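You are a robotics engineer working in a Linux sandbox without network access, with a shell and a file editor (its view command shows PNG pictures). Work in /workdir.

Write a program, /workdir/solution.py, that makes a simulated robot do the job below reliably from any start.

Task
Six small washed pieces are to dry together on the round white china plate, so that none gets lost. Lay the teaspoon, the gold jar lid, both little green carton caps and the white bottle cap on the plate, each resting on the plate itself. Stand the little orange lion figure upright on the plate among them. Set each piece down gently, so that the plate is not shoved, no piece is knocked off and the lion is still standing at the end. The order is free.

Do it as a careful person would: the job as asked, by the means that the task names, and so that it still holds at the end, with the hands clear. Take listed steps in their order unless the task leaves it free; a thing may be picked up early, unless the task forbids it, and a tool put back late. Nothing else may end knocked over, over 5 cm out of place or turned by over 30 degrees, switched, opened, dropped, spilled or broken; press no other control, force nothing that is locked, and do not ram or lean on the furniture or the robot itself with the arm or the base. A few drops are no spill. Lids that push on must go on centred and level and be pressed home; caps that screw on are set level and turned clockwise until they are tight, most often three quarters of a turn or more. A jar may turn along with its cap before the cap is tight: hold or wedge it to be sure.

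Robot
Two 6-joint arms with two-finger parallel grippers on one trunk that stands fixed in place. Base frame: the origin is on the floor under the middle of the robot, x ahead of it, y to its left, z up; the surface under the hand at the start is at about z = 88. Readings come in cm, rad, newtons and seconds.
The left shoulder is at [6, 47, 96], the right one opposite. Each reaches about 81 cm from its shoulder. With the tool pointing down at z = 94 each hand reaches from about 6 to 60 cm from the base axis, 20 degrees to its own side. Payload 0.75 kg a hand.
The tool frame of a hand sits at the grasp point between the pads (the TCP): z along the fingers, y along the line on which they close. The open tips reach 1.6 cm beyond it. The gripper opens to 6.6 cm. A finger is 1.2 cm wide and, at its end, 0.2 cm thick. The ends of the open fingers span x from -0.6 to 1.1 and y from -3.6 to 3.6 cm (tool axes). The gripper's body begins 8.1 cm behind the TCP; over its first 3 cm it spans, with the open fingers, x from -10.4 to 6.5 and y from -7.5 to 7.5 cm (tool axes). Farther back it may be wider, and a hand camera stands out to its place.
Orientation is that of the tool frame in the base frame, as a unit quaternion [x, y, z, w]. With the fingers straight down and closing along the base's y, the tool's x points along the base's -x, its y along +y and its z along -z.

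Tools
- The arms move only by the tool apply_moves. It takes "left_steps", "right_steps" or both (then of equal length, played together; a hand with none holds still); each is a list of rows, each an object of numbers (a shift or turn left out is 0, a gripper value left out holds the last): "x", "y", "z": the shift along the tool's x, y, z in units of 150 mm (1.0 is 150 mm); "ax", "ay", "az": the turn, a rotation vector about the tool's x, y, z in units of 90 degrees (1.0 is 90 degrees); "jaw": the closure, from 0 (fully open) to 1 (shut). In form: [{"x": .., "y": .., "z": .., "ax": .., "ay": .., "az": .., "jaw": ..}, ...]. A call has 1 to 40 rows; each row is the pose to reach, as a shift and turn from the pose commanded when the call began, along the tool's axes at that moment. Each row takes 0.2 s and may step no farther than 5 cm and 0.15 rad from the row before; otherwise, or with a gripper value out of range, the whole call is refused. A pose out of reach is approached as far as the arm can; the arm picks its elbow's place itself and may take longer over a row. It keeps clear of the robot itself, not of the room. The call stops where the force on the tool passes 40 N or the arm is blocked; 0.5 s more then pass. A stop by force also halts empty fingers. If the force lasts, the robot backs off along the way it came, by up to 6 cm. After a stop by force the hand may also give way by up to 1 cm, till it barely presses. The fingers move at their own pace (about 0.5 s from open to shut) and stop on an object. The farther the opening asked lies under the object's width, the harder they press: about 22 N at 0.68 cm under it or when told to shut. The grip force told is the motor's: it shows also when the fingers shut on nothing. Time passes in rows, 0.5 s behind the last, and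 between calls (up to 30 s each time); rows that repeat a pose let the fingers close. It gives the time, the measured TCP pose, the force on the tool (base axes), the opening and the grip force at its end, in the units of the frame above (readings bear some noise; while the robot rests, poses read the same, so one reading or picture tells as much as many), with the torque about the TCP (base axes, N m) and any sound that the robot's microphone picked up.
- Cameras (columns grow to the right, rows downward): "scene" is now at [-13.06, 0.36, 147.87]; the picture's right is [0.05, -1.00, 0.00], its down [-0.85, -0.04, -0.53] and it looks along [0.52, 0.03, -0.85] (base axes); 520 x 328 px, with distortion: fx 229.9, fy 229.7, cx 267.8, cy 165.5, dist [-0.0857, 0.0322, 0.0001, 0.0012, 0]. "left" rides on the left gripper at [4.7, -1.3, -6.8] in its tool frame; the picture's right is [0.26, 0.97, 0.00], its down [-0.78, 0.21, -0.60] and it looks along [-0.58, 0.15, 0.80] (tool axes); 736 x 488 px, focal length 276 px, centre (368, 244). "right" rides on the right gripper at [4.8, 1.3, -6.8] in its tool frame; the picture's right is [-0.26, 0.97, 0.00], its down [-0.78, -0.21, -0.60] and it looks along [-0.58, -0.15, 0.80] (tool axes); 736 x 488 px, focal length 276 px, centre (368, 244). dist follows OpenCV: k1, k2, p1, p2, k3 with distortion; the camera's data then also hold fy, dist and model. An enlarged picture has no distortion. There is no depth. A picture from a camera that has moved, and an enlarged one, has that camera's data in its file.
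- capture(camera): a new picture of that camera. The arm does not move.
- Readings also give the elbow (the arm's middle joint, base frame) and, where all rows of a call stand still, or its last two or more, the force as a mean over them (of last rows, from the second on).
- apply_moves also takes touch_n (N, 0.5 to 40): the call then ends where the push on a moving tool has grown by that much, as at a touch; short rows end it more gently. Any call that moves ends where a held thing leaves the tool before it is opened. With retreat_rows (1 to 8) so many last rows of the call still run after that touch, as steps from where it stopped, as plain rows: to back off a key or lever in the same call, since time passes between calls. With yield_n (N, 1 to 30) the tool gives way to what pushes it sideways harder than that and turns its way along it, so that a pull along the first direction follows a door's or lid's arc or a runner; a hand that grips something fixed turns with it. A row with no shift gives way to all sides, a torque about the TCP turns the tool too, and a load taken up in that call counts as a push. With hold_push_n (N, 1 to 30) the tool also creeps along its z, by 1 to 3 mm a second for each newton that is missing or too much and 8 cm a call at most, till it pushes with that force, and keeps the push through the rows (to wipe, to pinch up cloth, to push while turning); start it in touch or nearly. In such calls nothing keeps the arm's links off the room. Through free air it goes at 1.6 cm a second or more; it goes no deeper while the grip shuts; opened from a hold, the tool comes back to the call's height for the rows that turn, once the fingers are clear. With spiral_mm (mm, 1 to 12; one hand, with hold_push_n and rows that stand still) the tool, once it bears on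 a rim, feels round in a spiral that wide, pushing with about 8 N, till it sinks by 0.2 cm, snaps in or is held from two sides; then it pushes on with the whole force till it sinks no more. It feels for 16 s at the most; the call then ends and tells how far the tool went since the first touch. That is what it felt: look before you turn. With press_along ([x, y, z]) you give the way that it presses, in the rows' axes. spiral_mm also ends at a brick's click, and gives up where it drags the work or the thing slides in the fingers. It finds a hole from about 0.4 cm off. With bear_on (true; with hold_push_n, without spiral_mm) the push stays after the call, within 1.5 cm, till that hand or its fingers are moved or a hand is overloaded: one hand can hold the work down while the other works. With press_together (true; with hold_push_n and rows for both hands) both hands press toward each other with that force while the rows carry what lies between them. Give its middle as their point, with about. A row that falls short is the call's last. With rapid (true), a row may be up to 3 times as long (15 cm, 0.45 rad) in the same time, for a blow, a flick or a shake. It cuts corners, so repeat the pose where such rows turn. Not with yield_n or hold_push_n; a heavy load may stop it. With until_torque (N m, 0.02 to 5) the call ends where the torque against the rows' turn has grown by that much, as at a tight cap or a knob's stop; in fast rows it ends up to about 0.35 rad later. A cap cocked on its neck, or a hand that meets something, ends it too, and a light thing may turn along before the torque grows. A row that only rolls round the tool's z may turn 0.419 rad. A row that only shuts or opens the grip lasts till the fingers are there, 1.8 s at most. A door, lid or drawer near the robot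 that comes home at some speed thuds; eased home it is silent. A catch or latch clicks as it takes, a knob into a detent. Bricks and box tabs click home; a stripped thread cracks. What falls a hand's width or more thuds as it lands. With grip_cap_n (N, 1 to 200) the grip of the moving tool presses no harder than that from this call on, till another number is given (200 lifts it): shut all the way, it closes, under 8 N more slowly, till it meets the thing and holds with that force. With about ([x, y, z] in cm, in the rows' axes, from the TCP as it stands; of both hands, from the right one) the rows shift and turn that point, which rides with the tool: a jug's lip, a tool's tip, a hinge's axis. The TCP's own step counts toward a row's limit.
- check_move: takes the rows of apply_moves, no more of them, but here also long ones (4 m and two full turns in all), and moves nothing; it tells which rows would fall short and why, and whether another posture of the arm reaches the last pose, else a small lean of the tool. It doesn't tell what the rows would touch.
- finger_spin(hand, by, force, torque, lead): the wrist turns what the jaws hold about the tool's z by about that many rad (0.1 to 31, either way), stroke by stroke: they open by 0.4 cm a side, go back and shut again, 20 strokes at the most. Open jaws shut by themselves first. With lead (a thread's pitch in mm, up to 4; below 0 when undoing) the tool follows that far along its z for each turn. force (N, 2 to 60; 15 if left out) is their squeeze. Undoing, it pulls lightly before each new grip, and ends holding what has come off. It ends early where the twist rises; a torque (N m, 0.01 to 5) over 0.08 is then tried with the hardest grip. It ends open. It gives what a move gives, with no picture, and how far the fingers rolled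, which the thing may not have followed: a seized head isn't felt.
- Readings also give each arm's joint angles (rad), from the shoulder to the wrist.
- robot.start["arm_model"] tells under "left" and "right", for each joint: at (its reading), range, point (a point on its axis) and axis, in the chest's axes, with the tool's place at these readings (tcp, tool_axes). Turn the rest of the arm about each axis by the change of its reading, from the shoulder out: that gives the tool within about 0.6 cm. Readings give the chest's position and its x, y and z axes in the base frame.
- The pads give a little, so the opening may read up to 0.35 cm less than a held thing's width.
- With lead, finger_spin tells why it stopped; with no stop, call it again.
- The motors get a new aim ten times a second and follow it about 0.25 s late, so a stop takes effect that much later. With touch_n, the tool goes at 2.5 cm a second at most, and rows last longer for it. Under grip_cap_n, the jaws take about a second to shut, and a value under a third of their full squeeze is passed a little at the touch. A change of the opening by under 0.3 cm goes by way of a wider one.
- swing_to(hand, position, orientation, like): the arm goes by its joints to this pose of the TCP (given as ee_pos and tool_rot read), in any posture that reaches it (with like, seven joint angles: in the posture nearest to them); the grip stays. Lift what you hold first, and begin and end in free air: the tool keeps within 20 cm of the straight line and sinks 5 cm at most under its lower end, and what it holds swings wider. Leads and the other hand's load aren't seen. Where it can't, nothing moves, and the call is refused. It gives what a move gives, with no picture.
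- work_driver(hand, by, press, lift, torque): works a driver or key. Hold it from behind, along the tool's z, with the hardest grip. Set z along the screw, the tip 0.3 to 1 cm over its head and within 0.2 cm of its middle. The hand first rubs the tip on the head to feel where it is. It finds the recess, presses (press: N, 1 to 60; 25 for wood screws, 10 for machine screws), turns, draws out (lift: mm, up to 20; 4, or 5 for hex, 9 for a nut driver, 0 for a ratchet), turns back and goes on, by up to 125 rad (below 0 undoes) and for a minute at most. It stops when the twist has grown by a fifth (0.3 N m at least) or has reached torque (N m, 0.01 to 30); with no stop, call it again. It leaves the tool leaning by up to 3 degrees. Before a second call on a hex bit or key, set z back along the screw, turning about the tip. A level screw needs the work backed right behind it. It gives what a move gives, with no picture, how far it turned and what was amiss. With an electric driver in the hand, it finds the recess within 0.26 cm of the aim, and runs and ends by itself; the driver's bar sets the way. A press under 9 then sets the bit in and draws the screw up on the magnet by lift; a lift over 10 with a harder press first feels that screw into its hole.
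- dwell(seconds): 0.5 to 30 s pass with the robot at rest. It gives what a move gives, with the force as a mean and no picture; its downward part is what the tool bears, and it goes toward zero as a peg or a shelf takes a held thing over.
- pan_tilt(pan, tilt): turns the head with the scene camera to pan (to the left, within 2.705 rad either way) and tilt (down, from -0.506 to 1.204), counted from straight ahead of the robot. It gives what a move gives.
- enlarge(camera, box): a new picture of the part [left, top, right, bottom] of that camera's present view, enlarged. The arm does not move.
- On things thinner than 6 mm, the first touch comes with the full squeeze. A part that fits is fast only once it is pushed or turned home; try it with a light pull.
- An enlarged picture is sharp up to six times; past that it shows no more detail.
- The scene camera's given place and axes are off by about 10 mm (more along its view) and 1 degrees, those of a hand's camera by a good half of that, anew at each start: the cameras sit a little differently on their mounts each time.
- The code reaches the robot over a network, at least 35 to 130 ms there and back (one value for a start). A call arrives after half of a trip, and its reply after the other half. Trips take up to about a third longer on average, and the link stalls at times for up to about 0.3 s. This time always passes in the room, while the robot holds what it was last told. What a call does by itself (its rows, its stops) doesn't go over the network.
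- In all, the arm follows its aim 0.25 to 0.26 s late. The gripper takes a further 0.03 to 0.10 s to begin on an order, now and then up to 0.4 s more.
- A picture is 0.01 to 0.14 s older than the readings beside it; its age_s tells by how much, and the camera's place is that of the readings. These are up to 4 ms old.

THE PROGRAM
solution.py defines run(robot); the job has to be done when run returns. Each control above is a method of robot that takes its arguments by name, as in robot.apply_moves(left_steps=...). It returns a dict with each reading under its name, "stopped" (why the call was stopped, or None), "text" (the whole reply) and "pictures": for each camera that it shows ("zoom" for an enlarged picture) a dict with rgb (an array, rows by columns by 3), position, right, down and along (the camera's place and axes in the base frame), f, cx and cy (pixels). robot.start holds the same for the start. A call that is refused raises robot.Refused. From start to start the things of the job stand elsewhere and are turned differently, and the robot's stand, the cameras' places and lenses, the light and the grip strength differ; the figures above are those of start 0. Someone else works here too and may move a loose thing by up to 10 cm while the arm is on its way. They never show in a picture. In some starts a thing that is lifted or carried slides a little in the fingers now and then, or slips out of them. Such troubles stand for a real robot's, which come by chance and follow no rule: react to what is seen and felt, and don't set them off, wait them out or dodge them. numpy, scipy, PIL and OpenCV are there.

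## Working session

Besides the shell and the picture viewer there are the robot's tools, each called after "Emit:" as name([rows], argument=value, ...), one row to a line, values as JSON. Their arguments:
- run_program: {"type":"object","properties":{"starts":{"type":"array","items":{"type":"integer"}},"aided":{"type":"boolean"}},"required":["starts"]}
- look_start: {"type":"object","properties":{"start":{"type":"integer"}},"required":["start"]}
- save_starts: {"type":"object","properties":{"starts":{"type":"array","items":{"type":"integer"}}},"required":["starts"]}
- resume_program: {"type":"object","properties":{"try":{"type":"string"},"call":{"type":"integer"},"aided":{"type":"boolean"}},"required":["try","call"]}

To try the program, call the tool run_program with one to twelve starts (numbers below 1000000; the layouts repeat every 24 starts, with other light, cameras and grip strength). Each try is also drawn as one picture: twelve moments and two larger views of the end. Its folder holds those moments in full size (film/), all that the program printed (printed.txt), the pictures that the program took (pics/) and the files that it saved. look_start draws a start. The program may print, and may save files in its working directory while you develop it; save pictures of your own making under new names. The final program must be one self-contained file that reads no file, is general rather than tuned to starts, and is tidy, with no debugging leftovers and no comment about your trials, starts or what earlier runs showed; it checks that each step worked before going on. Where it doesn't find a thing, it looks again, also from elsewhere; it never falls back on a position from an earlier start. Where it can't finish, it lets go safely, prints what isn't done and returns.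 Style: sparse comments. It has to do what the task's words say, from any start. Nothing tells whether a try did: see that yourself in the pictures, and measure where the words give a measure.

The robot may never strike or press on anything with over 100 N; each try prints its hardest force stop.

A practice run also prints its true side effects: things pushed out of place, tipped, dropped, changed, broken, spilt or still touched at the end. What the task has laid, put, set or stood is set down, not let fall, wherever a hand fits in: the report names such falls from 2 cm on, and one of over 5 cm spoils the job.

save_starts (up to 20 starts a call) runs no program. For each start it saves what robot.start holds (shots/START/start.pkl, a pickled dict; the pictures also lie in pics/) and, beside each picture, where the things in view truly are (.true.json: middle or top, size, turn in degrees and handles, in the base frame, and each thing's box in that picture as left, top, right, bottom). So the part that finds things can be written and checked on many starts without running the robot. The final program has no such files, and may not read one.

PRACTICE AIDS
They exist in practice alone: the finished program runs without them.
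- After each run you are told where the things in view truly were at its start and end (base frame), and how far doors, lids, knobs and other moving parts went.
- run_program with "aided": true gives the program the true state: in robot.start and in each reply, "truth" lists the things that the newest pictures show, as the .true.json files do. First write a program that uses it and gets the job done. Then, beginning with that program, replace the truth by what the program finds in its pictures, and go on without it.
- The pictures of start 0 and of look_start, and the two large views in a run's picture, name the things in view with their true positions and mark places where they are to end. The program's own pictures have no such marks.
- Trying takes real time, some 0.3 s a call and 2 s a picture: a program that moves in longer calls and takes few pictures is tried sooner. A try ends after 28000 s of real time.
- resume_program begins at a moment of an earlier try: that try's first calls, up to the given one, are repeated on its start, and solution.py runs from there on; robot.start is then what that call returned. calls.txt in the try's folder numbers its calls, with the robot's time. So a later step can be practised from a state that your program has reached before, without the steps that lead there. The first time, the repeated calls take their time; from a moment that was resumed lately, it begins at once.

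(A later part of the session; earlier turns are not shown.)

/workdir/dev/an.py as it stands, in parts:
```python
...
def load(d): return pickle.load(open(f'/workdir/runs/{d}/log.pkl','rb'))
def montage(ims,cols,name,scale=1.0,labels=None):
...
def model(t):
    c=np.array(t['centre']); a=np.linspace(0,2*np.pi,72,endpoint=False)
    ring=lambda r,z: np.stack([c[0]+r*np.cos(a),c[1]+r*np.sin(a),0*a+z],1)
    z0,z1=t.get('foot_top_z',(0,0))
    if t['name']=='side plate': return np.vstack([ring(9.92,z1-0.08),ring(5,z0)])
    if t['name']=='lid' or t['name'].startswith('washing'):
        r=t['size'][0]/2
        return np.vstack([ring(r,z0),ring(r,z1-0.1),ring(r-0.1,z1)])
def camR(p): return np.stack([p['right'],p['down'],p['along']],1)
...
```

View /workdir/m1.png

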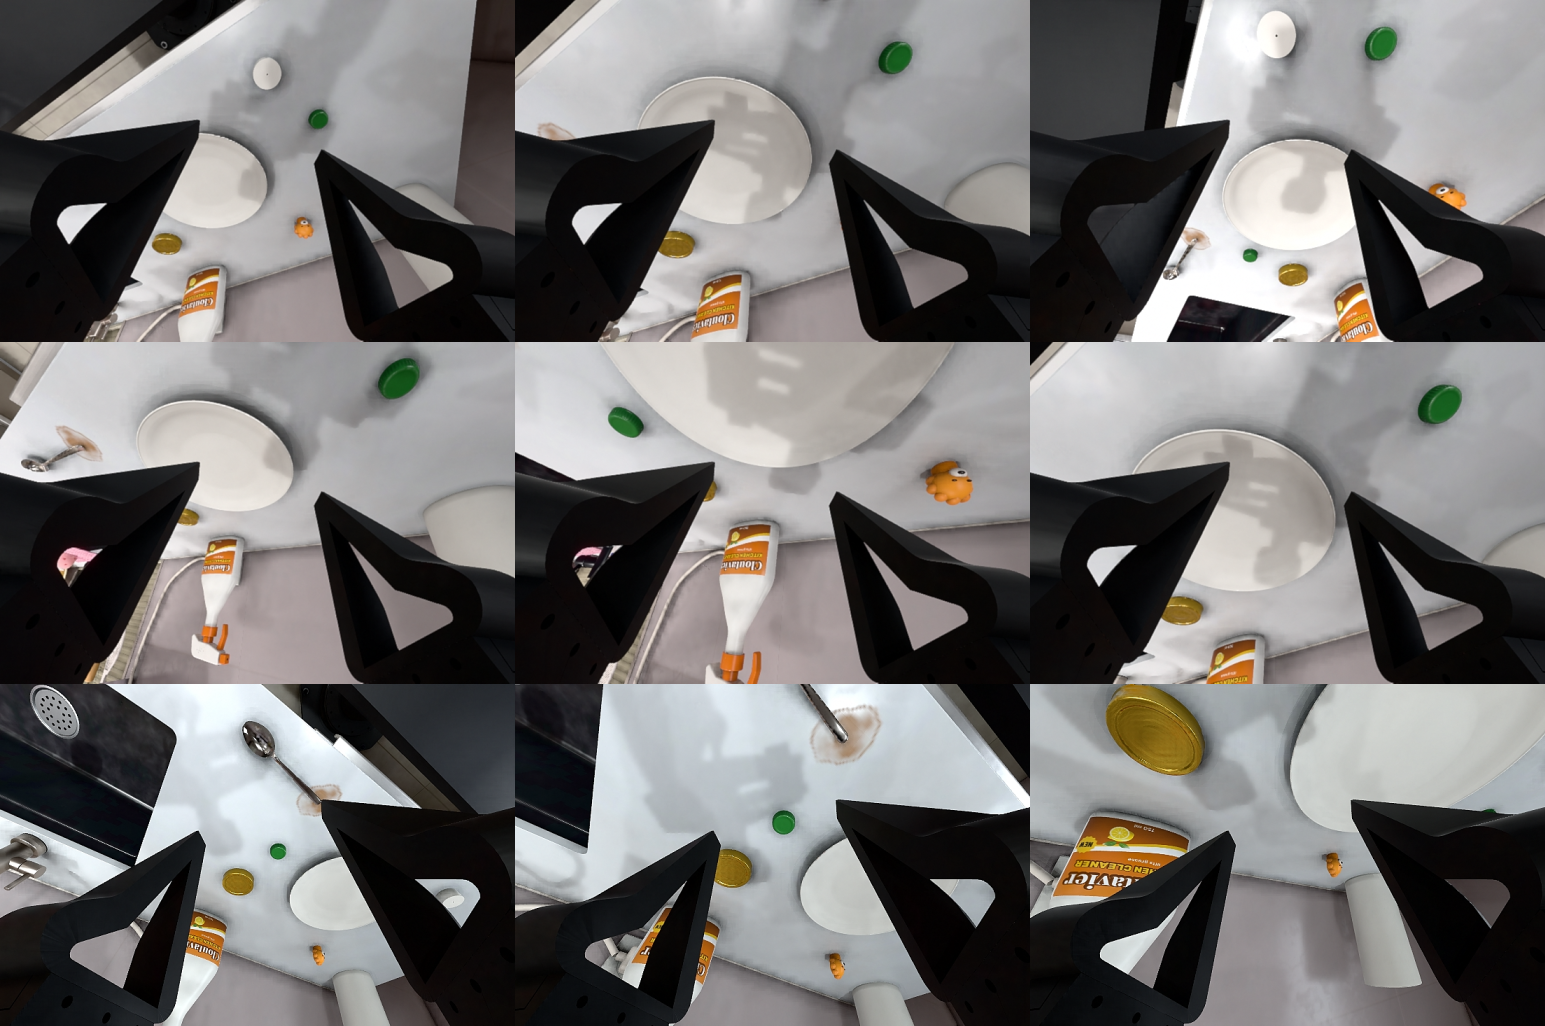

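```bash
cd /workdir; cat > dev/pnp.py <<'E'
from an import *
from scipy import ndimage as ndi
def fingers(rgb):
    m=(cv2.GaussianBlur(rgb,(0,0),1).max(2)<48).astype(np.uint8)
    m=cv2.morphologyEx(m,cv2.MORPH_OPEN,np.ones((5,5)))
    return cv2.dilate(m,np.ones((9,9)))>0
def kind(t):
    if t['name']=='side plate': return 'plate'
    if t['name'].startswith('washing'): return 'white'
    if t['name']=='lid': return 'gold' if t['size'][0]>5 else 'green'
def sil(M,R,C,p):
    d=(M-C)@R
    if d[:,2].min()<2: return None
    uv=d[:,:2]/d[:,2:]*p['f']+[p['cx'],p['cy']]
    idx=cv2.convexHull(uv.astype(np.float32),returnPoints=False).ravel()
    a=uv[idx]; b=np.roll(a,-1,0); X=(M[idx]+np.roll(M[idx],-1,0))/2
    t=b-a; n=np.stack([t[:,1],-t[:,0]],1); n/=np.linalg.norm(n,axis=1)[:,None]+1e-9
    mid=(a+b)/2
    if ((mid-mid.mean(0))*n).sum()<0: n=-n
    dd=(X-C)@R
    return X,dd[:,:2]/dd[:,2:]*p['f']+[p['cx'],p['cy']],n
def pnp(e,init=None,draw=False):
    p=e['pic']; rgb=p['rgb']; C0=np.array(p['position']); R0=Rt.from_matrix(camR(p)).as_matrix()
    F=fingers(rgb); H,W=F.shape
    f=cv2.GaussianBlur(rgb.astype(np.float32),(0,0),0.7); r,g,b=f[...,0],f[...,1],f[...,2]
    ch={'green':(g-np.maximum(r,b))/(g+10),'gold':(np.minimum(r,g)-b)/(r+10),'plate':np.log(f.mean(2)+10)}
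    ch['white']=ch['plate']
    objs=[(kind(t),model(t)) for t in e['truth'] if kind(t)]
    def pose(x): return Rt.from_rotvec(x[:3]).as_matrix()@R0,C0+x[3:]
    def score(x):
        R,C=pose(x); s=0
        for k,M in objs:
            o=sil(M,R,C,p)
            if o is None: continue
            X,uv,n=o
            w=np.linalg.norm(uv-np.roll(uv,1,0),axis=1)
            a=uv-2.5*n; bb=uv+2.5*n
            ok=(uv[:,0]>4)&(uv[:,0]<W-4)&(uv[:,1]>4)&(uv[:,1]<H-4)
            ok[ok]&=~F[uv[ok,1].astype(int),uv[ok,0].astype(int)]
            if ok.sum()==0: continue
            g_=lambda q: ch[k][q[ok,1].astype(int),q[ok,0].astype(int)]
            s+=(np.clip(g_(a)-g_(bb),-.1,.25)*w[ok]).sum()
        return s
    if init is None:
        best=(-1e9,None)
        for a in np.arange(-8,8.1,1.):
          for b_ in np.arange(-8,8.1,1.):
            x=np.r_[R0@np.radians([a,b_,0]),0,0,0]; s=score(x)
            if s>best[0]: best=(s,x)
        x=best[1]
    else: x=init
    for it,span in enumerate((14,10,7,4,3,3)):
        R,C=pose(x); XS=[];E=[];N=[];K=[]
        for k,M in objs:
            o=sil(M,R,C,p)
            if o is None: continue
            X,uv,n=o
            s=np.arange(-span,span+.1,0.5)
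            q=uv[:,None]+s[None,:,None]*n[:,None]-0.5
            ok=(q[...,0].min(1)>1)&(q[...,0].max(1)<W-2)&(q[...,1].min(1)>1)&(q[...,1].max(1)<H-2)
            v=ndi.map_coordinates(ch[k],[q[...,1],q[...,0]],order=1)
            ok&=~(ndi.map_coordinates(F.astype(np.uint8),[q[...,1],q[...,0]],order=0).any(1))
            gr=v[:,:-2]-v[:,2:]; j=gr.argmax(1); ok&=(gr.max(1)>0.02)&(j>0)&(j<gr.shape[1]-1)
            if ok.sum()<8: continue
            i=np.nonzero(ok)[0]; j=j[i]
            a,b_,c=gr[i,j-1],gr[i,j],gr[i,j+1]
            d=s[j+1]+0.5*0.5*(a-c)/(a-2*b_+c-1e-9)
            XS.append(X[i]);E.append(uv[i]+d[:,None]*n[i]);N.append(n[i]);K.append(k)
        if len(XS)<3: return None
        XS,E,N=map(np.vstack,(XS,E,N))
        def res(x):
            R,C=pose(x); d=(XS-C)@R
            return np.r_[((d[:,:2]/d[:,2:]*p['f']+[p['cx'],p['cy']]-E)*N).sum(1),x[3:]*0.1]
        r=least_squares(res,x,loss='soft_l1' if it<3 else 'cauchy',f_scale=0.7); x=r.x
    cov=np.linalg.inv(r.jac.T@r.jac)
    out=dict(dR=Rt.from_rotvec(x[:3]).as_matrix(),C=C0+x[3:],med=np.median(np.abs(r.fun)),K=K,sd=np.sqrt(np.diag(cov)),x=x)
    if draw:
        im=rgb.copy(); R,C=pose(x)
        for k,M in objs:
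            o=sil(M,R,C,p)
            if o is not None: cv2.polylines(im,[np.round((o[1]-.5)*8).astype(np.int32)],True,(255,0,0),1,cv2.LINE_AA,3)
        out['im']=im
    return out
E
python3 - <<'E'
import sys; sys.path.insert(0,'dev')
from pnp import *
OUT=[]
for s in range(3):
    L=load(f'005_start{s}')
    for e in L:
        if e['tag']!='pose': continue
        h=e['h']; o=pnp(e)
        if o is None: continue
        p=np.array(e['read'][h+'_ee_pos']); R=Rt.from_quat(e['read'][h+'_tool_rot']).as_matrix()
        tcp=o['C']+o['dR']@(p-e['pic']['position'])
        w=np.degrees(Rt.from_matrix(o['dR']).as_rotvec())
        OUT.append((s,h,e['read'],o,e['pic']['position']))
        if s<2: print(s,h[0],np.array(e['read'][h+'_joint angles'])[[0,1,3,4,5,6]],'rot',w.round(1),'tool',(R.T@w).round(1),'tcp',tcp-p,'%.2f'%o['med'],len(o['K']),'%.2f'%np.degrees(o['sd'][:3].max()))
pickle.dump(OUT,open('dev/pnp1.pkl','wb'))
E
```

```text
0 l [ 0.94  0.18  1.3  -0.    1.69  0.14] rot [-1.  -1.3  3.5] tool [-0.2 -1.6 -3.5] tcp [ 0.32 -1.11 -0.  ] 0.40 4 0.53
0 l [ 0.92  0.29  1.26 -0.    1.61  0.12] rot [-1.  -1.8  3.5] tool [-0.5 -2.  -3.5] tcp [ 0.26 -1.08 -0.19] 0.41 4 0.44
0 l [ 0.92  0.5   1.02 -0.    1.65  0.12] rot [-1.4 -0.5  3.6] tool [ 0.7 -1.4 -3.6] tcp [ 0.56 -1.04 -0.12] 0.30 4 0.38
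0 l [ 0.92  0.33  1.25 -0.    1.61  0.12] rot [-1.  -1.8  3.5] tool [-0.4 -1.9 -3.5] tcp [ 0.32 -1.05 -0.22] 0.42 4 0.51
0 l [ 0.92  0.32  1.26  0.    1.6  -0.48] rot [-2.1  0.4  3.2] tool [ 0.9 -2.  -3.1] tcp [ 0.42 -0.99  0.01] 0.52 5 0.26
0 l [ 0.92  0.32  1.26 -0.    1.6   0.11] rot [-1.1 -1.8  3.5] tool [-0.4 -2.  -3.5] tcp [ 0.29 -1.07 -0.21] 0.40 4 0.51
0 l [ 0.92  0.15  1.51 -0.03  1.27  0.13] rot [-1.8 -0.8  3.3] tool [-0.  -1.8 -3.4] tcp [ 0.38 -1.07  0.17] 0.29 4 0.38
0 l [0.92 0.49 1.1  0.   1.57 0.11] rot [-1.5 -0.3  3.6] tool [ 0.9 -1.3 -3.6] tcp [ 0.55 -1.   -0.06] 0.26 3 0.37
0 l [0.92 0.49 1.15 0.   1.51 0.11] rot [-1.6 -0.2  3.6] tool [ 1.  -1.3 -3.6] tcp [ 0.53 -0.97 -0.06] 0.33 3 0.33
0 l [0.92 0.49 1.1  0.   1.57 0.11] rot [-1.5 -0.4  3.6] tool [ 0.9 -1.4 -3.6] tcp [ 0.57 -0.98 -0.13] 0.28 4 0.36
0 l [0.98 0.16 1.34 0.   1.67 0.18] rot [-2.6 -0.3  4.1] tool [ 1.7 -2.1 -4.1] tcp [ 0.66 -0.73 -0.5 ] 0.27 5 0.29
0 r [ 0.76 -0.08  1.62  0.    1.63 -0.03] rot [ 0.2 -0.1  1.1] tool [-0.1 -0.2 -1.1] tcp [0.08 1.21 2.59] 0.40 3 0.60
0 r [ 0.75  0.03  1.61  0.    1.52 -0.05] rot [ 2.2 -2.1  1.8] tool [-0.  -3.  -1.8] tcp [0.57 1.05 0.38] 0.26 4 0.28
0 r [ 0.76  0.2   1.46  0.    1.5  -0.04] rot [ 0.8 -1.5  0.8] tool [ 0.5 -1.7 -0.8] tcp [0.09 1.27 1.13] 0.24 4 0.18
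0 r [ 0.75  0.06  1.6   0.    1.51 -0.05] rot [ 2.3 -1.9  1.9] tool [-0.2 -3.  -1.9] tcp [0.65 1.01 0.38] 0.29 4 0.27
0 r [ 0.75  0.06  1.6  -0.    1.51  0.34] rot [1.3 3.9 2.2] tool [-2.7  3.  -2.3] tcp [1.   0.64 3.98] 0.21 3 0.63
0 r [ 0.75  0.06  1.6  -0.    1.51  0.74] rot [ 0.7 -3.5  0.1] tool [-0.7 -3.5 -0. ] tcp [-0.19  1.04  0.76] 0.37 3 0.29
0 r [ 0.75  0.06  1.61  0.    1.51 -0.65] rot [ 0.8 -1.1  0.7] tool [ 1.  -1.  -0.7] tcp [-0.13  1.41  1.31] 0.40 5 0.18
0 r [ 0.75  0.06  1.61 -0.    1.51 -0.06] rot [ 2.4 -1.9  2. ] tool [-0.2 -3.  -2. ] tcp [0.71 0.98 0.34] 0.28 4 0.26
0 r [ 0.74 -0.1   1.8   0.02  1.22 -0.07] rot [ 1.3 -1.3  1. ] tool [-0.2 -1.8 -1. ] tcp [0.05 0.87 1.51] 0.26 3 0.39
0 r [ 0.73 -0.24  2.    0.04  0.92 -0.09] rot [ 0.3 -2.8  1. ] tool [ 1.1 -2.2 -1.7] tcp [-0.58  0.85  1.65] 0.37 4 0.22
0 r [ 0.76  0.01  1.86  0.03  0.79 -0.06] rot [ 1.4 -2.8  1.9] tool [ 0.1 -2.9 -2.2] tcp [-0.03  0.74  1.04] 0.30 4 0.12
0 r [ 0.76  0.28  1.49  0.02  0.88 -0.05] rot [ 1.4 -2.1  1.7] tool [-0.3 -2.4 -1.8] tcp [0.11 0.6  1.08] 0.30 3 0.40
0 r [ 0.76  0.18  1.61  0.01  1.13 -0.04] rot [ 0.7 -2.8  0.7] tool [ 1.3 -2.4 -1. ] tcp [-0.09  1.12  1.01] 0.35 3 0.17
0 r [ 0.77  0.21  1.52 -0.    1.43 -0.04] rot [ 1.  -1.6  0.8] tool [ 0.5 -1.9 -0.8] tcp [0.05 1.21 1.07] 0.31 4 0.19
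0 r [ 0.77  0.22  1.55 -0.    1.37 -0.04] rot [-0.8 -0.1  1.1] tool [ 0.6  0.5 -1.1] tcp [0.   1.54 2.06] 0.24 4 0.25
0 r [ 0.77  0.22  1.52 -0.    1.43 -0.04] rot [ 1.1 -1.6  0.9] tool [ 0.4 -1.9 -0.9] tcp [0.1  1.2  1.04] 0.25 4 0.18
0 r [ 0.81 -0.11  1.66 -0.    1.62  0.  ] rot [ 1.7 -2.8  1.3] tool [ 0.8 -3.2 -1.2] tcp [0.22 1.46 0.25] 0.43 3 0.31
1 l [0.94 0.18 1.29 0.   1.69 0.14] rot [3.3 0.5 3. ] tool [-1.9  2.7 -3.1] tcp [-0.01  0.25  1.15] 0.38 4 0.38
1 l [0.92 0.3  1.26 0.   1.61 0.12] rot [2.5 0.8 3. ] tool [-1.1  2.4 -3. ] tcp [0.08 0.51 0.83] 0.27 4 0.29
1 l [0.91 0.49 1.02 0.   1.65 0.12] rot [ 2.9 -0.6  3.2] tool [-2.3  1.7 -3.2] tcp [-0.26  0.33  0.6 ] 0.42 3 0.58
1 l [0.92 0.33 1.25 0.   1.61 0.12] rot [2.6 0.8 2.9] tool [-1.1  2.4 -3. ] tcp [0.05 0.45 0.82] 0.35 4 0.31
1 l [0.92 0.33 1.26 0.   1.6  0.51] rot [ 4.3 -0.2  3.1] tool [-3.9  1.6 -3.2] tcp [-0.19 -0.19  0.83] 0.51 3 0.24
1 l [0.92 0.32 1.26 0.   1.6  0.91] rot [ 4.7 -0.   3.1] tool [-4.6  0.1 -3.2] tcp [-0.09 -0.48  0.74] 0.45 3 0.31
1 l [ 0.92  0.32  1.26  0.    1.6  -0.49] rot [ 3.3 -0.7  2.9] tool [-1.1  3.1 -3. ] tcp [-0.12  0.53  0.89] 0.36 5 0.23
1 l [0.92 0.32 1.26 0.   1.6  0.11] rot [2.6 0.7 2.9] tool [-1.2  2.4 -2.9] tcp [0.05 0.45 0.84] 0.33 4 0.29
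1 l [ 0.93  0.15  1.51 -0.03  1.27  0.13] rot [ 2.8 -0.1  3. ] tool [-2.6  2.  -2.5] tcp [-0.42  0.41  0.6 ] 0.50 4 0.33
1 l [ 0.94  0.    1.76 -0.08  0.93  0.18] rot [1.9 0.8 2.8] tool [-1.9  2.  -2.2] tcp [-0.42  0.47  0.19] 0.30 3 0.37
1 l [ 0.92  0.49  1.09 -0.    1.57  0.12] rot [ 4.  -2.8  3.5] tool [-4.8  0.9 -3.5] tcp [-0.73  0.07  0.57] 0.65 3 0.72
1 l [ 0.92  0.49  1.16 -0.    1.51  0.12] rot [ 5.2 -4.5  4. ] tool [-6.8  0.6 -4. ] tcp [-0.98 -0.46  0.46] 0.31 3 0.50
1 l [ 0.92  0.49  1.1  -0.    1.57  0.12] rot [ 4.2 -3.1  3.5] tool [-5.1  0.8 -3.6] tcp [-0.76  0.01  0.55] 0.67 3 0.78
1 l [ 0.98  0.17  1.33 -0.    1.67  0.18] rot [2.8 0.2 2.8] tool [-1.7  2.2 -2.8] tcp [0.01 0.43 0.87] 0.42 4 0.39
1 r [ 0.77 -0.09  1.62 -0.    1.62 -0.03] rot [-3.4 -0.8  1.9] tool [ 3.   1.8 -1.9] tcp [ 0.02 -0.14  1.37] 0.53 4 0.24
1 r [ 0.75  0.03  1.62 -0.    1.51 -0.04] rot [-3.4 -1.2  2.3] tool [ 3.2  1.6 -2.3] tcp [-0.03 -0.18  1.13] 0.49 4 0.21
1 r [ 0.77  0.21  1.45 -0.    1.5  -0.03] rot [-3.2 -1.4  2.6] tool [ 3.3  1.3 -2.6] tcp [ 0.01 -0.14  0.88] 0.56 3 0.30
1 r [ 0.75  0.07  1.61 -0.    1.5  -0.05] rot [-3.2 -0.8  2.7] tool [ 2.9  1.8 -2.6] tcp [ 0.06 -0.31  1.23] 0.43 3 0.30
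1 r [ 0.75  0.06  1.61 -0.    1.51 -0.65] rot [-2.7 -1.   2.5] tool [ 1.5  2.6 -2.4] tcp [ 0.42 -0.38  0.92] 0.55 5 0.18
1 r [ 0.75  0.06  1.61  0.    1.51 -0.06] rot [-3.2 -0.8  2.7] tool [ 2.9  1.8 -2.6] tcp [ 0.07 -0.31  1.25] 0.42 3 0.30
1 r [ 0.74 -0.1   1.8   0.01  1.22 -0.06] rot [-3.4 -0.8  2.8] tool [ 2.3  1.9 -3.4] tcp [-0.06 -0.53  1.17] 0.47 3 0.41
1 r [ 0.73 -0.24  2.01  0.04  0.91 -0.09] rot [-3.7 -1.   2.7] tool [ 1.7  1.9 -3.9] tcp [-0.3  -0.57  0.98] 0.50 3 0.25
1 r [ 0.75  0.01  1.86  0.04  0.79 -0.07] rot [-3.5 -1.5 -1. ] tool [ 3.6  1.5 -0.7] tcp [-1.39 -0.    0.44] 0.24 4 0.19
1 r [ 0.76  0.18  1.62  0.01  1.13 -0.05] rot [-2.9 -0.2  3. ] tool [ 1.5  1.9 -3.4] tcp [ 0.04 -0.44  0.79] 0.43 4 0.24
1 r [ 0.76  0.21  1.51  0.    1.43 -0.04] rot [-3.1 -1.4  2.7] tool [ 3.3  1.2 -2.7] tcp [ 0.02 -0.14  0.82] 0.60 3 0.25
1 r [ 0.77  0.22  1.55  0.    1.38 -0.04] rot [-3.  -1.4  2.9] tool [ 3.1  1.2 -2.8] tcp [ 0.07 -0.16  0.78] 0.63 3 0.22
1 r [ 0.77  0.22  1.51  0.    1.43 -0.04] rot [-3.  -1.5  2.8] tool [ 3.3  1.1 -2.7] tcp [ 0.03 -0.15  0.76] 0.70 3 0.23
1 r [ 0.8  -0.1   1.66  0.    1.62 -0.01] rot [-3.3 -1.   2. ] tool [ 3.1  1.7 -1.9] tcp [-0.02 -0.13  1.36] 0.42 4 0.22
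```

```bash
cd /workdir; cat > dev/kin.py <<'E'
import numpy as np,pickle
from scipy.spatial.transform import Rotation as Rt
J=[0,1,3,4,5,6]
class Kin:
    def __init__(s,m,chest=(0,0,96.)):
        s.q0=np.array(m['at'])[J]; s.pt=np.array(m['point'])[J]+chest; s.ax=np.array(m['axis'])[J]
        s.ax/=np.linalg.norm(s.ax,axis=1)[:,None]
        s.p=np.array(m['tcp'])+chest; s.R=Rt.from_matrix(np.array(m['tool_axes']).T).as_matrix()
    def fk(s,q,jac=False):
        R=np.eye(3); t=np.zeros(3); A=[];P=[]
        for a,p,d in zip(s.ax,s.pt,q-s.q0):
            A.append(R@a);P.append(R@p+t)
            Q=Rt.from_rotvec(a*d).as_matrix()
            t=t+R@(p-Q@p); R=R@Q
        p=R@s.p+t
        if jac:
            A=np.array(A);P=np.array(P)
            return p,R@s.R,np.vstack([np.cross(A,p-P).T,A.T]),A,P
        return p,R@s.R
    def ik(s,p,R,q):
        q=np.array(q,float)
        for _ in range(30):
            p0,R0,Jm,_,_=s.fk(q,True)
            e=np.r_[p-p0,Rt.from_matrix(R@R0.T).as_rotvec()]
            dq=np.linalg.solve(Jm,e); q+=dq*min(1,0.3/np.abs(dq).max())
            if np.abs(dq).max()<1e-7: break
        return q
E
python3 - <<'E'
import sys; sys.path.insert(0,'dev')
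from an import *
from kin import *
s=0
st=pickle.load(open(f'shots/{s}/start.pkl','rb'))
L=load(f'005_start{s}')
for e in L:
    if e['tag'] not in('pose','jaw'): continue
    h=e['h']
    if h!='left': continue
    K=Kin(st['arm_model'][h])
    q=np.array(e['read'][h+'_joint angles'])[J]
    p=np.array(e['read'][h+'_ee_pos']); R=Rt.from_quat(e['read'][h+'_tool_rot']).as_matrix()
    pf,Rf=K.fk(q)
    qc=K.ik(*e['cmd'],q)
    pic=e['pic']
    print(e['tag'],'fk-p',pf-p,'cam',R.T@(pic['position']-p),'camfk',Rf.T@(pic['position']-pf),'q',q,'q-qc',((q-qc)*1000).round(0))
E
```

```text
jaw fk-p [ 0.02  0.   -0.04] cam [ 4.87 -1.24 -6.87] camfk [ 4.89 -1.25 -6.91] q [0.89 0.01 1.41 0.   1.77 0.18] q-qc [ 1. 28. 13.  2. -3. -1.]
jaw fk-p [ 0.03  0.02 -0.01] cam [ 4.87 -1.25 -6.85] camfk [ 4.88 -1.28 -6.87] q [ 0.89  0.01  1.4  -0.    1.77  0.18] q-qc [ 1. 27. 11. -2. -3. -1.]
jaw fk-p [-0.    0.01 -0.  ] cam [ 4.87 -1.29 -6.85] camfk [ 4.87 -1.3  -6.85] q [ 0.89  0.01  1.4  -0.    1.77  0.18] q-qc [ 1. 27.  9. -3. -1. -1.]
jaw fk-p [ 0.01  0.02 -0.05] cam [ 4.88 -1.28 -6.84] camfk [ 4.88 -1.29 -6.89] q [ 0.89  0.01  1.4  -0.    1.77  0.18] q-qc [ 1. 27.  9. -3.  1. -1.]
jaw fk-p [0.02 0.02 0.03] cam [ 4.86 -1.26 -6.84] camfk [ 4.85 -1.28 -6.83] q [ 0.89  0.01  1.4  -0.    1.77  0.18] q-qc [ 1. 25.  6. -3.  3. -1.]
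jaw fk-p [0.02 0.02 0.04] cam [ 4.86 -1.26 -6.84] camfk [ 4.86 -1.28 -6.81] q [ 0.89  0.01  1.4  -0.    1.77  0.18] q-qc [ 1. 25.  4. -3.  4. -1.]
pose fk-p [-0.02  0.   -0.01] cam [ 4.86 -1.26 -6.84] camfk [ 4.84 -1.26 -6.86] q [ 0.94  0.18  1.3  -0.    1.69  0.14] q-qc [-1.  4. 15. -2.  3.  4.]
pose fk-p [0.03 0.   0.03] cam [ 4.86 -1.28 -6.83] camfk [ 4.87 -1.29 -6.82] q [ 0.92  0.29  1.26 -0.    1.61  0.12] q-qc [ 4.  5. 11. -2.  6.  4.]
pose fk-p [-0.   -0.02 -0.03] cam [ 4.84 -1.23 -6.86] camfk [ 4.87 -1.22 -6.89] q [ 0.92  0.5   1.02 -0.    1.65  0.12] q-qc [ 3.  9.  9. -2.  2.  1.]
pose fk-p [ 0.01  0.04 -0.04] cam [ 4.91 -1.25 -6.86] camfk [ 4.9  -1.29 -6.9 ] q [ 0.92  0.33  1.25 -0.    1.61  0.12] q-qc [ 2. 45. -5. -2.  5.  2.]
pose fk-p [-0.    0.01 -0.01] cam [ 4.88 -1.2  -6.83] camfk [ 4.88 -1.21 -6.84] q [0.92 0.33 1.25 0.   1.6  0.51] q-qc [ 2. 40. -0. -0.  1. -3.]
pose fk-p [0.04 0.   0.01] cam [ 4.83 -1.2  -6.85] camfk [ 4.86 -1.2  -6.84] q [0.92 0.33 1.25 0.   1.6  0.91] q-qc [ 1. 38.  2. -1. -1. -2.]
pose fk-p [-0.01 -0.01 -0.01] cam [ 4.86 -1.33 -6.84] camfk [ 4.86 -1.33 -6.85] q [ 0.92  0.32  1.26  0.    1.6  -0.48] q-qc [ 1. 35.  7.  0. -2.  5.]
pose fk-p [0.   0.01 0.05] cam [ 4.89 -1.23 -6.86] camfk [ 4.86 -1.23 -6.82] q [ 0.92  0.32  1.26 -0.    1.6   0.11] q-qc [ 1. 33.  7. -2. -2. -5.]
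pose fk-p [ 0.01  0.   -0.04] cam [ 4.85 -1.26 -6.89] camfk [ 4.86 -1.27 -6.92] q [ 0.92  0.15  1.51 -0.03  1.27  0.13] q-qc [-5. 37.  0.  7.  4. -2.]
pose fk-p [-0.02 -0.03  0.06] cam [ 4.81 -1.28 -6.93] camfk [ 4.84 -1.26 -6.88] q [ 0.94  0.01  1.75 -0.08  0.93  0.17] q-qc [ -4.  34.  -4.   8.   9. -10.]
pose fk-p [0.   0.02 0.05] cam [ 4.84 -1.23 -6.94] camfk [ 4.85 -1.26 -6.89] q [ 0.93  0.25  1.54 -0.08  0.88  0.16] q-qc [ 2.  5. 11.  4. 11. -5.]
pose fk-p [ 0.   -0.   -0.07] cam [ 4.84 -1.27 -6.91] camfk [ 4.81 -1.27 -6.96] q [ 0.91  0.56  1.05 -0.06  1.05  0.12] q-qc [ 1.  6. 15.  4.  3. -4.]
pose fk-p [-0.02 -0.02 -0.  ] cam [ 4.85 -1.29 -6.87] camfk [ 4.85 -1.26 -6.87] q [ 0.92  0.44  1.24 -0.03  1.25  0.12] q-qc [-4. 43. -0. -2. -5. -1.]
pose fk-p [-0.02  0.05 -0.08] cam [ 4.88 -1.26 -6.86] camfk [ 4.86 -1.27 -6.92] q [0.92 0.49 1.1  0.   1.57 0.11] q-qc [-0.  6. 16. -0. -4. -1.]
pose fk-p [-0.03 -0.03 -0.01] cam [ 4.86 -1.31 -6.86] camfk [ 4.86 -1.26 -6.87] q [0.92 0.49 1.15 0.   1.51 0.11] q-qc [-0.  5.  3. -0. -1. -1.]
pose fk-p [ 0.   -0.    0.08] cam [ 4.85 -1.27 -6.85] camfk [ 4.84 -1.27 -6.78] q [0.92 0.49 1.1  0.   1.57 0.11] q-qc [-0.  7. 19. -0. -6. -1.]
pose fk-p [ 0.03  0.04 -0.01] cam [ 4.88 -1.26 -6.85] camfk [ 4.88 -1.3  -6.87] q [0.98 0.16 1.34 0.   1.67 0.18] q-qc [-6. 33.  2. -0. -5. -6.]
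```

```bash
cd /workdir; cat > dev/glob1.py <<'E'
from pnp import *
from kin import *
class View:
    def __init__(s,e,K):
        s.e=e; p=s.p=e['pic']; h=e['h']; rgb=p['rgb']
        s.C0=np.array(p['position']); s.R0=Rt.from_matrix(camR(p)).as_matrix()
        s.F=fingers(rgb).astype(np.uint8)
        f=cv2.GaussianBlur(rgb.astype(np.float32),(0,0),0.6); r,g,b=f[...,0],f[...,1],f[...,2]
        s.ch={'green':(2*g-r-b)/150,'gold':(r+g-2*b)/200,'plate':f.mean(2)/150}
        s.ch['white']=s.ch['plate']
        s.objs=[(kind(t),np.array(t['centre'][:2])) for t in e['truth'] if kind(t)]
        s.q=np.array(e['read'][h+'_joint angles'])[J]
        _,_,_,s.A,s.P=K.fk(s.q,True)
        s.qc=K.ik(*e['cmd'],s.q)
    def pose(s,dq,m):
        R=s.R0@Rt.from_rotvec(m[:3]).as_matrix(); C=s.C0+s.R0@m[3:]
        for a,p,d in list(zip(s.A,s.P,dq))[::-1]:
            Q=Rt.from_rotvec(a*d).as_matrix(); R=Q@R; C=p+Q@(C-p)
        return R,C
    def edges(s,R,C,span):
        p=s.p; H,W=s.F.shape; out=[]
        for io,(k,c) in enumerate(s.objs):
            M=MODEL[k]+np.r_[c,88]
            o=sil(M,R,C,p)
            if o is None: continue
            X,uv,n=o
            t=np.arange(-span,span+.1,0.5)
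            q=uv[:,None]+t[None,:,None]*n[:,None]-0.5
            ok=(q[...,0].min(1)>1)&(q[...,0].max(1)<W-2)&(q[...,1].min(1)>1)&(q[...,1].max(1)<H-2)
            v=ndi.map_coordinates(s.ch[k],[q[...,1],q[...,0]],order=1)
            ok&=~(ndi.map_coordinates(s.F,[q[...,1],q[...,0]],order=0).any(1))
            gr=v[:,:-2]-v[:,2:]; j=gr.argmax(1); ok&=(gr.max(1)>0.03)&(j>0)&(j<gr.shape[1]-1)
            if ok.sum()<8: continue
            i=np.nonzero(ok)[0]; j=j[i]
            a,b_,c_=gr[i,j-1],gr[i,j],gr[i,j+1]
            d=t[j+1]+0.5*0.5*(a-c_)/(a-2*b_+c_-1e-9)
            out.append((k,c,X[i],uv[i]+d[:,None]*n[i],n[i]))
        s.E=out
    def res(s,R,C,adj=None,f=1.0):
        o=[]
        for k,c,X,E,N in s.E:
            if adj is not None:
                X=X.copy(); a=adj[k]; d=X[:,:2]-c; X[:,:2]+=d/np.linalg.norm(d,axis=1)[:,None]*a[0]; X[:,2]+=a[1]*(X[:,2]>88.5)
                if k=='plate': X[:,:2]+=adj['pc']
            d=(X-C)@R
            o.append(((d[:,:2]/d[:,2:]*s.p['f']*f+[s.p['cx'],s.p['cy']]-E)*N).sum(1))
        return np.concatenate(o) if o else np.zeros(0)
a_=np.linspace(0,2*np.pi,60,endpoint=False)
def rev(prof): return np.vstack([np.stack([r*np.cos(a_),r*np.sin(a_),0*a_+z],1) for r,z in prof])
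MODEL={'plate':rev([(9.92,1.92),(5,0)]),'green':rev([(1.35,0),(1.35,0.95),(1.2,1.1)]),'gold':rev([(3.05,0),(3.05,1.25),(2.9,1.4)]),'white':rev([(1.7,0),(1.7,1.7),(1.6,1.8)])}
def fit(run,s,h,mode,verbose=True):
    st=pickle.load(open(f'/workdir/shots/{s}/start.pkl','rb')); K=Kin(st['arm_model'][h])
    V=[View(e,K) for e in load(run) if e['tag']=='pose' and e['h']==h]
    X=[o['x'] for ss,hh,_,o,_ in pickle.load(open('/workdir/dev/pnp1.pkl','rb')) if ss==s and hh==h]
    x0=np.median(X,0)
    for v in V: v.edges(Rt.from_rotvec(x0[:3]).as_matrix()@v.R0,v.C0+x0[3:],10)
    def un(x):
        adj={k:x[12+2*i:14+2*i] for i,k in enumerate(MODEL)}; adj['pc']=x[20:22]
        return adj
    def pose(v,x):
        dq=x[:6].copy()
        if 'play' in mode: dq+=x[23:29]*np.tanh((v.q-v.qc-[0,.022,.008,0,0,0])/[.002,.01,.005,.002,.003,.003])
        if 'gain' in mode: dq+=x[29:35]*(v.q-[.85,.2,1.4,0,1.4,0])
        return v.pose(dq,x[6:12])
    def res(x):
        adj=un(x)
        return np.concatenate([v.res(*pose(v,x),adj,1+x[22]) for v in V]+[x[:6]/.05,x[6:9]/.01,x[9:12]/.4,x[12:22]/.05,x[22:23]/.003,x[23:]/.02])
    x=np.zeros(35)
    for span in (8,5,3,3,None):
        r=least_squares(res,x,loss='cauchy',f_scale=0.7,x_scale='jac',max_nfev=12); x=r.x
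        if span:
            for v in V: v.edges(*pose(v,x),span)
    print(s,h,mode,'dq',np.degrees(x[:6]),'mount',np.degrees(x[6:9]),x[9:12],'f%.4f'%x[22],'med %.2f'%np.median(abs(r.fun)))
    print('    adj',x[12:22],'play',np.degrees(x[23:29]),'gain',np.degrees(x[29:35]))
    print('    ',np.array([np.median(abs(v.res(*pose(v,x),un(x),1+x[22]))) for v in V]))
    return V,x,pose,un
if __name__=='__main__':
    for s in range(3):
        for h in('left','right'):
            for mode in(sys.argv[1:]):
                fit(f'005_start{s}',s,h,mode)
E
cd dev; time python3 glob1.py none play,gain
```

```text
0 left none dq [ 0.36 -0.26 -0.04  0.28 -1.11  3.99] mount [-0.84 -0.3  -0.24] [-0.02 -0.01  0.82] f0.0023 med 0.24
    adj [ 0.14 -0.03 -0.07 -0.17 -0.19 -0.18 -0.01  0.08 -0.05 -0.09] play [0. 0. 0. 0. 0. 0.] gain [0. 0. 0. 0. 0. 0.]
     [0.2  0.23 0.22 0.15 0.15 0.37 0.3  0.2  0.22 0.29 0.2  0.28 0.32 0.24 0.37 0.23 0.38]
0 left play,gain dq [ 0.37 -0.68  0.37  0.23 -1.4   4.11] mount [-0.6  -0.28 -0.13] [-0.05  0.    0.93] f0.0031 med 0.21
    adj [ 0.14 -0.01 -0.06 -0.19 -0.19 -0.19 -0.01  0.03 -0.07 -0.08] play [-0.    0.    0.01 -0.02  0.02  0.02] gain [ 0.39  0.17 -0.06  0.07 -0.17 -0.03]
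     [0.2  0.18 0.18 0.19 0.11 0.34 0.28 0.18 0.17 0.21 0.19 0.33 0.23 0.24 0.34 0.21 0.26]
0 right none dq [ 0.62 -0.41  0.73 -0.05 -2.42 -1.36] mount [-1.    0.01  0.43] [ 0.08  0.42 -0.37] f0.0081 med 0.29
    adj [ 0.07 -0.19 -0.11 -0.14 -0.09 -0.23 -0.04 -0.16  0.05  0.01] play [0. 0. 0. 0. 0. 0.] gain [0. 0. 0. 0. 0. 0.]
     [0.28 0.2  0.36 0.27 0.29 0.22 0.36 0.2  0.34 0.47 0.41 0.37 0.41 0.2  0.35 0.19 0.36]
0 right play,gain dq [ 0.62 -1.23  1.46 -0.02 -2.7  -1.03] mount [-0.52 -0.03  0.08] [ 0.17  0.53 -0.02] f0.0056 med 0.26
    adj [ 0.03 -0.06 -0.12 -0.07 -0.12 -0.12 -0.06 -0.16  0.   -0.06] play [ 0.02 -0.01  0.01 -0.01  0.02  0.05] gain [ 0.09 -0.09 -0.62 -0.83 -0.79 -0.14]
     [0.28 0.23 0.19 0.2  0.29 0.25 0.31 0.21 0.22 0.26 0.57 0.51 0.36 0.21 0.28 0.29 0.33]
1 left none dq [ 0.22  0.25  0.05 -1.7   1.05  2.69] mount [0.44 0.5  0.07] [-0.27  0.34 -0.85] f-0.0027 med 0.28
    adj [ 0.04  0.13 -0.07 -0.09 -0.21 -0.02 -0.03  0.17 -0.04  0.05] play [0. 0. 0. 0. 0. 0.] gain [0. 0. 0. 0. 0. 0.]
     [0.23 0.19 0.37 0.24 0.16 0.23 0.28 0.27 0.44 0.86 0.43 0.35 0.22 0.29 0.24 0.5  0.32]
1 left play,gain dq [ 0.22  1.01 -0.92 -1.65  1.81  3.06] mount [-0.02  0.06  0.3 ] [-0.14  0.2  -1.01] f-0.0012 med 0.23
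    adj [ 0.08  0.05 -0.06 -0.09 -0.21 -0.04 -0.03  0.16 -0.   -0.01] play [ 0.    0.   -0.02  0.   -0.01 -0.02] gain [-0.66 -0.12  0.35 -0.92  0.31 -0.06]
     [0.23 0.21 0.29 0.21 0.16 0.19 0.21 0.27 0.21 0.3  0.26 0.29 0.15 0.22 0.23 0.27 0.17]
1 right none dq [ 0.78  0.76 -0.42 -2.42  0.23 -1.42] mount [ 0.62 -0.18 -0.38] [-0.1   0.59 -0.77] f-0.0068 med 0.21
    adj [-0.    0.05 -0.07  0.02 -0.11  0.01 -0.23  0.11 -0.02 -0.03] play [0. 0. 0. 0. 0. 0.] gain [0. 0. 0. 0. 0. 0.]
     [0.19 0.18 0.18 0.16 0.19 0.27 0.21 0.17 0.25 0.25 0.24 0.23 0.33 0.17 0.32 0.19 0.17]
1 right play,gain dq [ 0.72  0.81 -0.64 -2.41  0.45 -1.41] mount [ 0.24 -0.17 -0.35] [-0.08  0.37 -0.84] f-0.0014 med 0.19
    adj [ 0.03  0.03 -0.06 -0.03 -0.11 -0.   -0.17  0.04  0.01  0.01] play [ 0.02  0.   -0.    0.02 -0.01  0.05] gain [-0.29 -0.44 -0.1  -0.77 -0.06  0.05]
     [0.15 0.14 0.17 0.17 0.18 0.25 0.26 0.16 0.19 0.2  0.24 0.17 0.3  0.19 0.23 0.21 0.15]
2 left none dq [-1.24 -0.29  0.61  2.74  0.06 -1.45] mount [-0.16 -0.08 -0.01] [-0.07  0.37 -1.02] f0.0023 med 0.22
    adj [ 0.1  -0.01 -0.05 -0.15 -0.17 -0.12 -0.01  0.04  0.02 -0.03] play [0. 0. 0. 0. 0. 0.] gain [0. 0. 0. 0. 0. 0.]
     [0.26 0.16 0.23 0.18 0.21 0.35 0.21 0.2  0.21 0.23 0.26 0.39 0.21 0.16 0.19 0.27 0.3 ]
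2 left play,gain dq [-1.31 -0.28  0.75  2.79 -0.14 -1.52] mount [-0.1  -0.06  0.06] [-0.09  0.4  -1.03] f0.0005 med 0.19
    adj [ 0.1  -0.   -0.05 -0.15 -0.17 -0.11 -0.02  0.07  0.02 -0.02] play [-0.01 -0.01 -0.01 -0.04 -0.01 -0.  ] gain [-0.14 -0.13 -0.1  -1.2   0.04  0.05]
     [0.2  0.16 0.16 0.14 0.21 0.23 0.14 0.21 0.21 0.23 0.28 0.43 0.26 0.15 0.19 0.23 0.2 ]
2 right none dq [-0.92 -0.2   0.02  2.9  -0.2  -3.07] mount [-0.19 -0.14 -0.05] [-0.5  -0.26 -0.62] f-0.0002 med 0.28
    adj [ 0.12 -0.12 -0.09 -0.14 -0.11 -0.09 -0.17  0.    0.13  0.1 ] play [0. 0. 0. 0. 0. 0.] gain [0. 0. 0. 0. 0. 0.]
     [0.32 0.18 0.27 0.19 0.23 0.28 0.28 0.18 0.25 0.26 0.52 0.34 0.35 0.34 0.52 0.27 0.26]
2 right play,gain dq [-0.88 -0.49  0.36  2.81 -0.37 -2.88] mount [ 0.09 -0.13 -0.15] [-0.46 -0.15 -0.48] f-0.0027 med 0.23
    adj [ 0.05 -0.01 -0.09 -0.1  -0.14 -0.04 -0.08 -0.07  0.04  0.  ] play [-0.01 -0.01 -0.   -0.02 -0.01 -0.  ] gain [-0.19  0.1  -0.25 -1.58 -0.3   0.02]
     [0.29 0.19 0.17 0.23 0.2  0.2  0.24 0.16 0.14 0.24 0.34 0.34 0.36 0.18 0.17 0.2  0.27]
real	1m9.891s
user	1m54.418s
sys	0m0.750s
```

```bash
cd /workdir; python3 - <<'E'
import sys; sys.path.insert(0,'dev')
from an import *
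L=load(f'005_start1')
P=[e for e in L if e['tag']=='jaw']
g=lambda im:(255*(im/255.)**0.5).astype(np.uint8)
montage([g(P[i]['pic']['rgb']) for i in (0,6,2,8,5,11)],2,'m1.png',1.0)
print([P[i]['read'][P[i]['h']+'_finger_gap'] for i in range(12)])
L=load('005_start0')
ims=[cv2.resize(g(e['pic']['rgb'])[10:310,150:470],None,fx=2.4,fy=2.4,interpolation=cv2.INTER_CUBIC) for e in L if e['tag']=='shape']
montage([ims[0],ims[2]],2,'m2.png')
E
```

```text
[6.58, 5.3, 3.99, 2.61, 1.28, 0.41, 6.58, 5.3, 4.01, 2.58, 1.28, 0.39]
```

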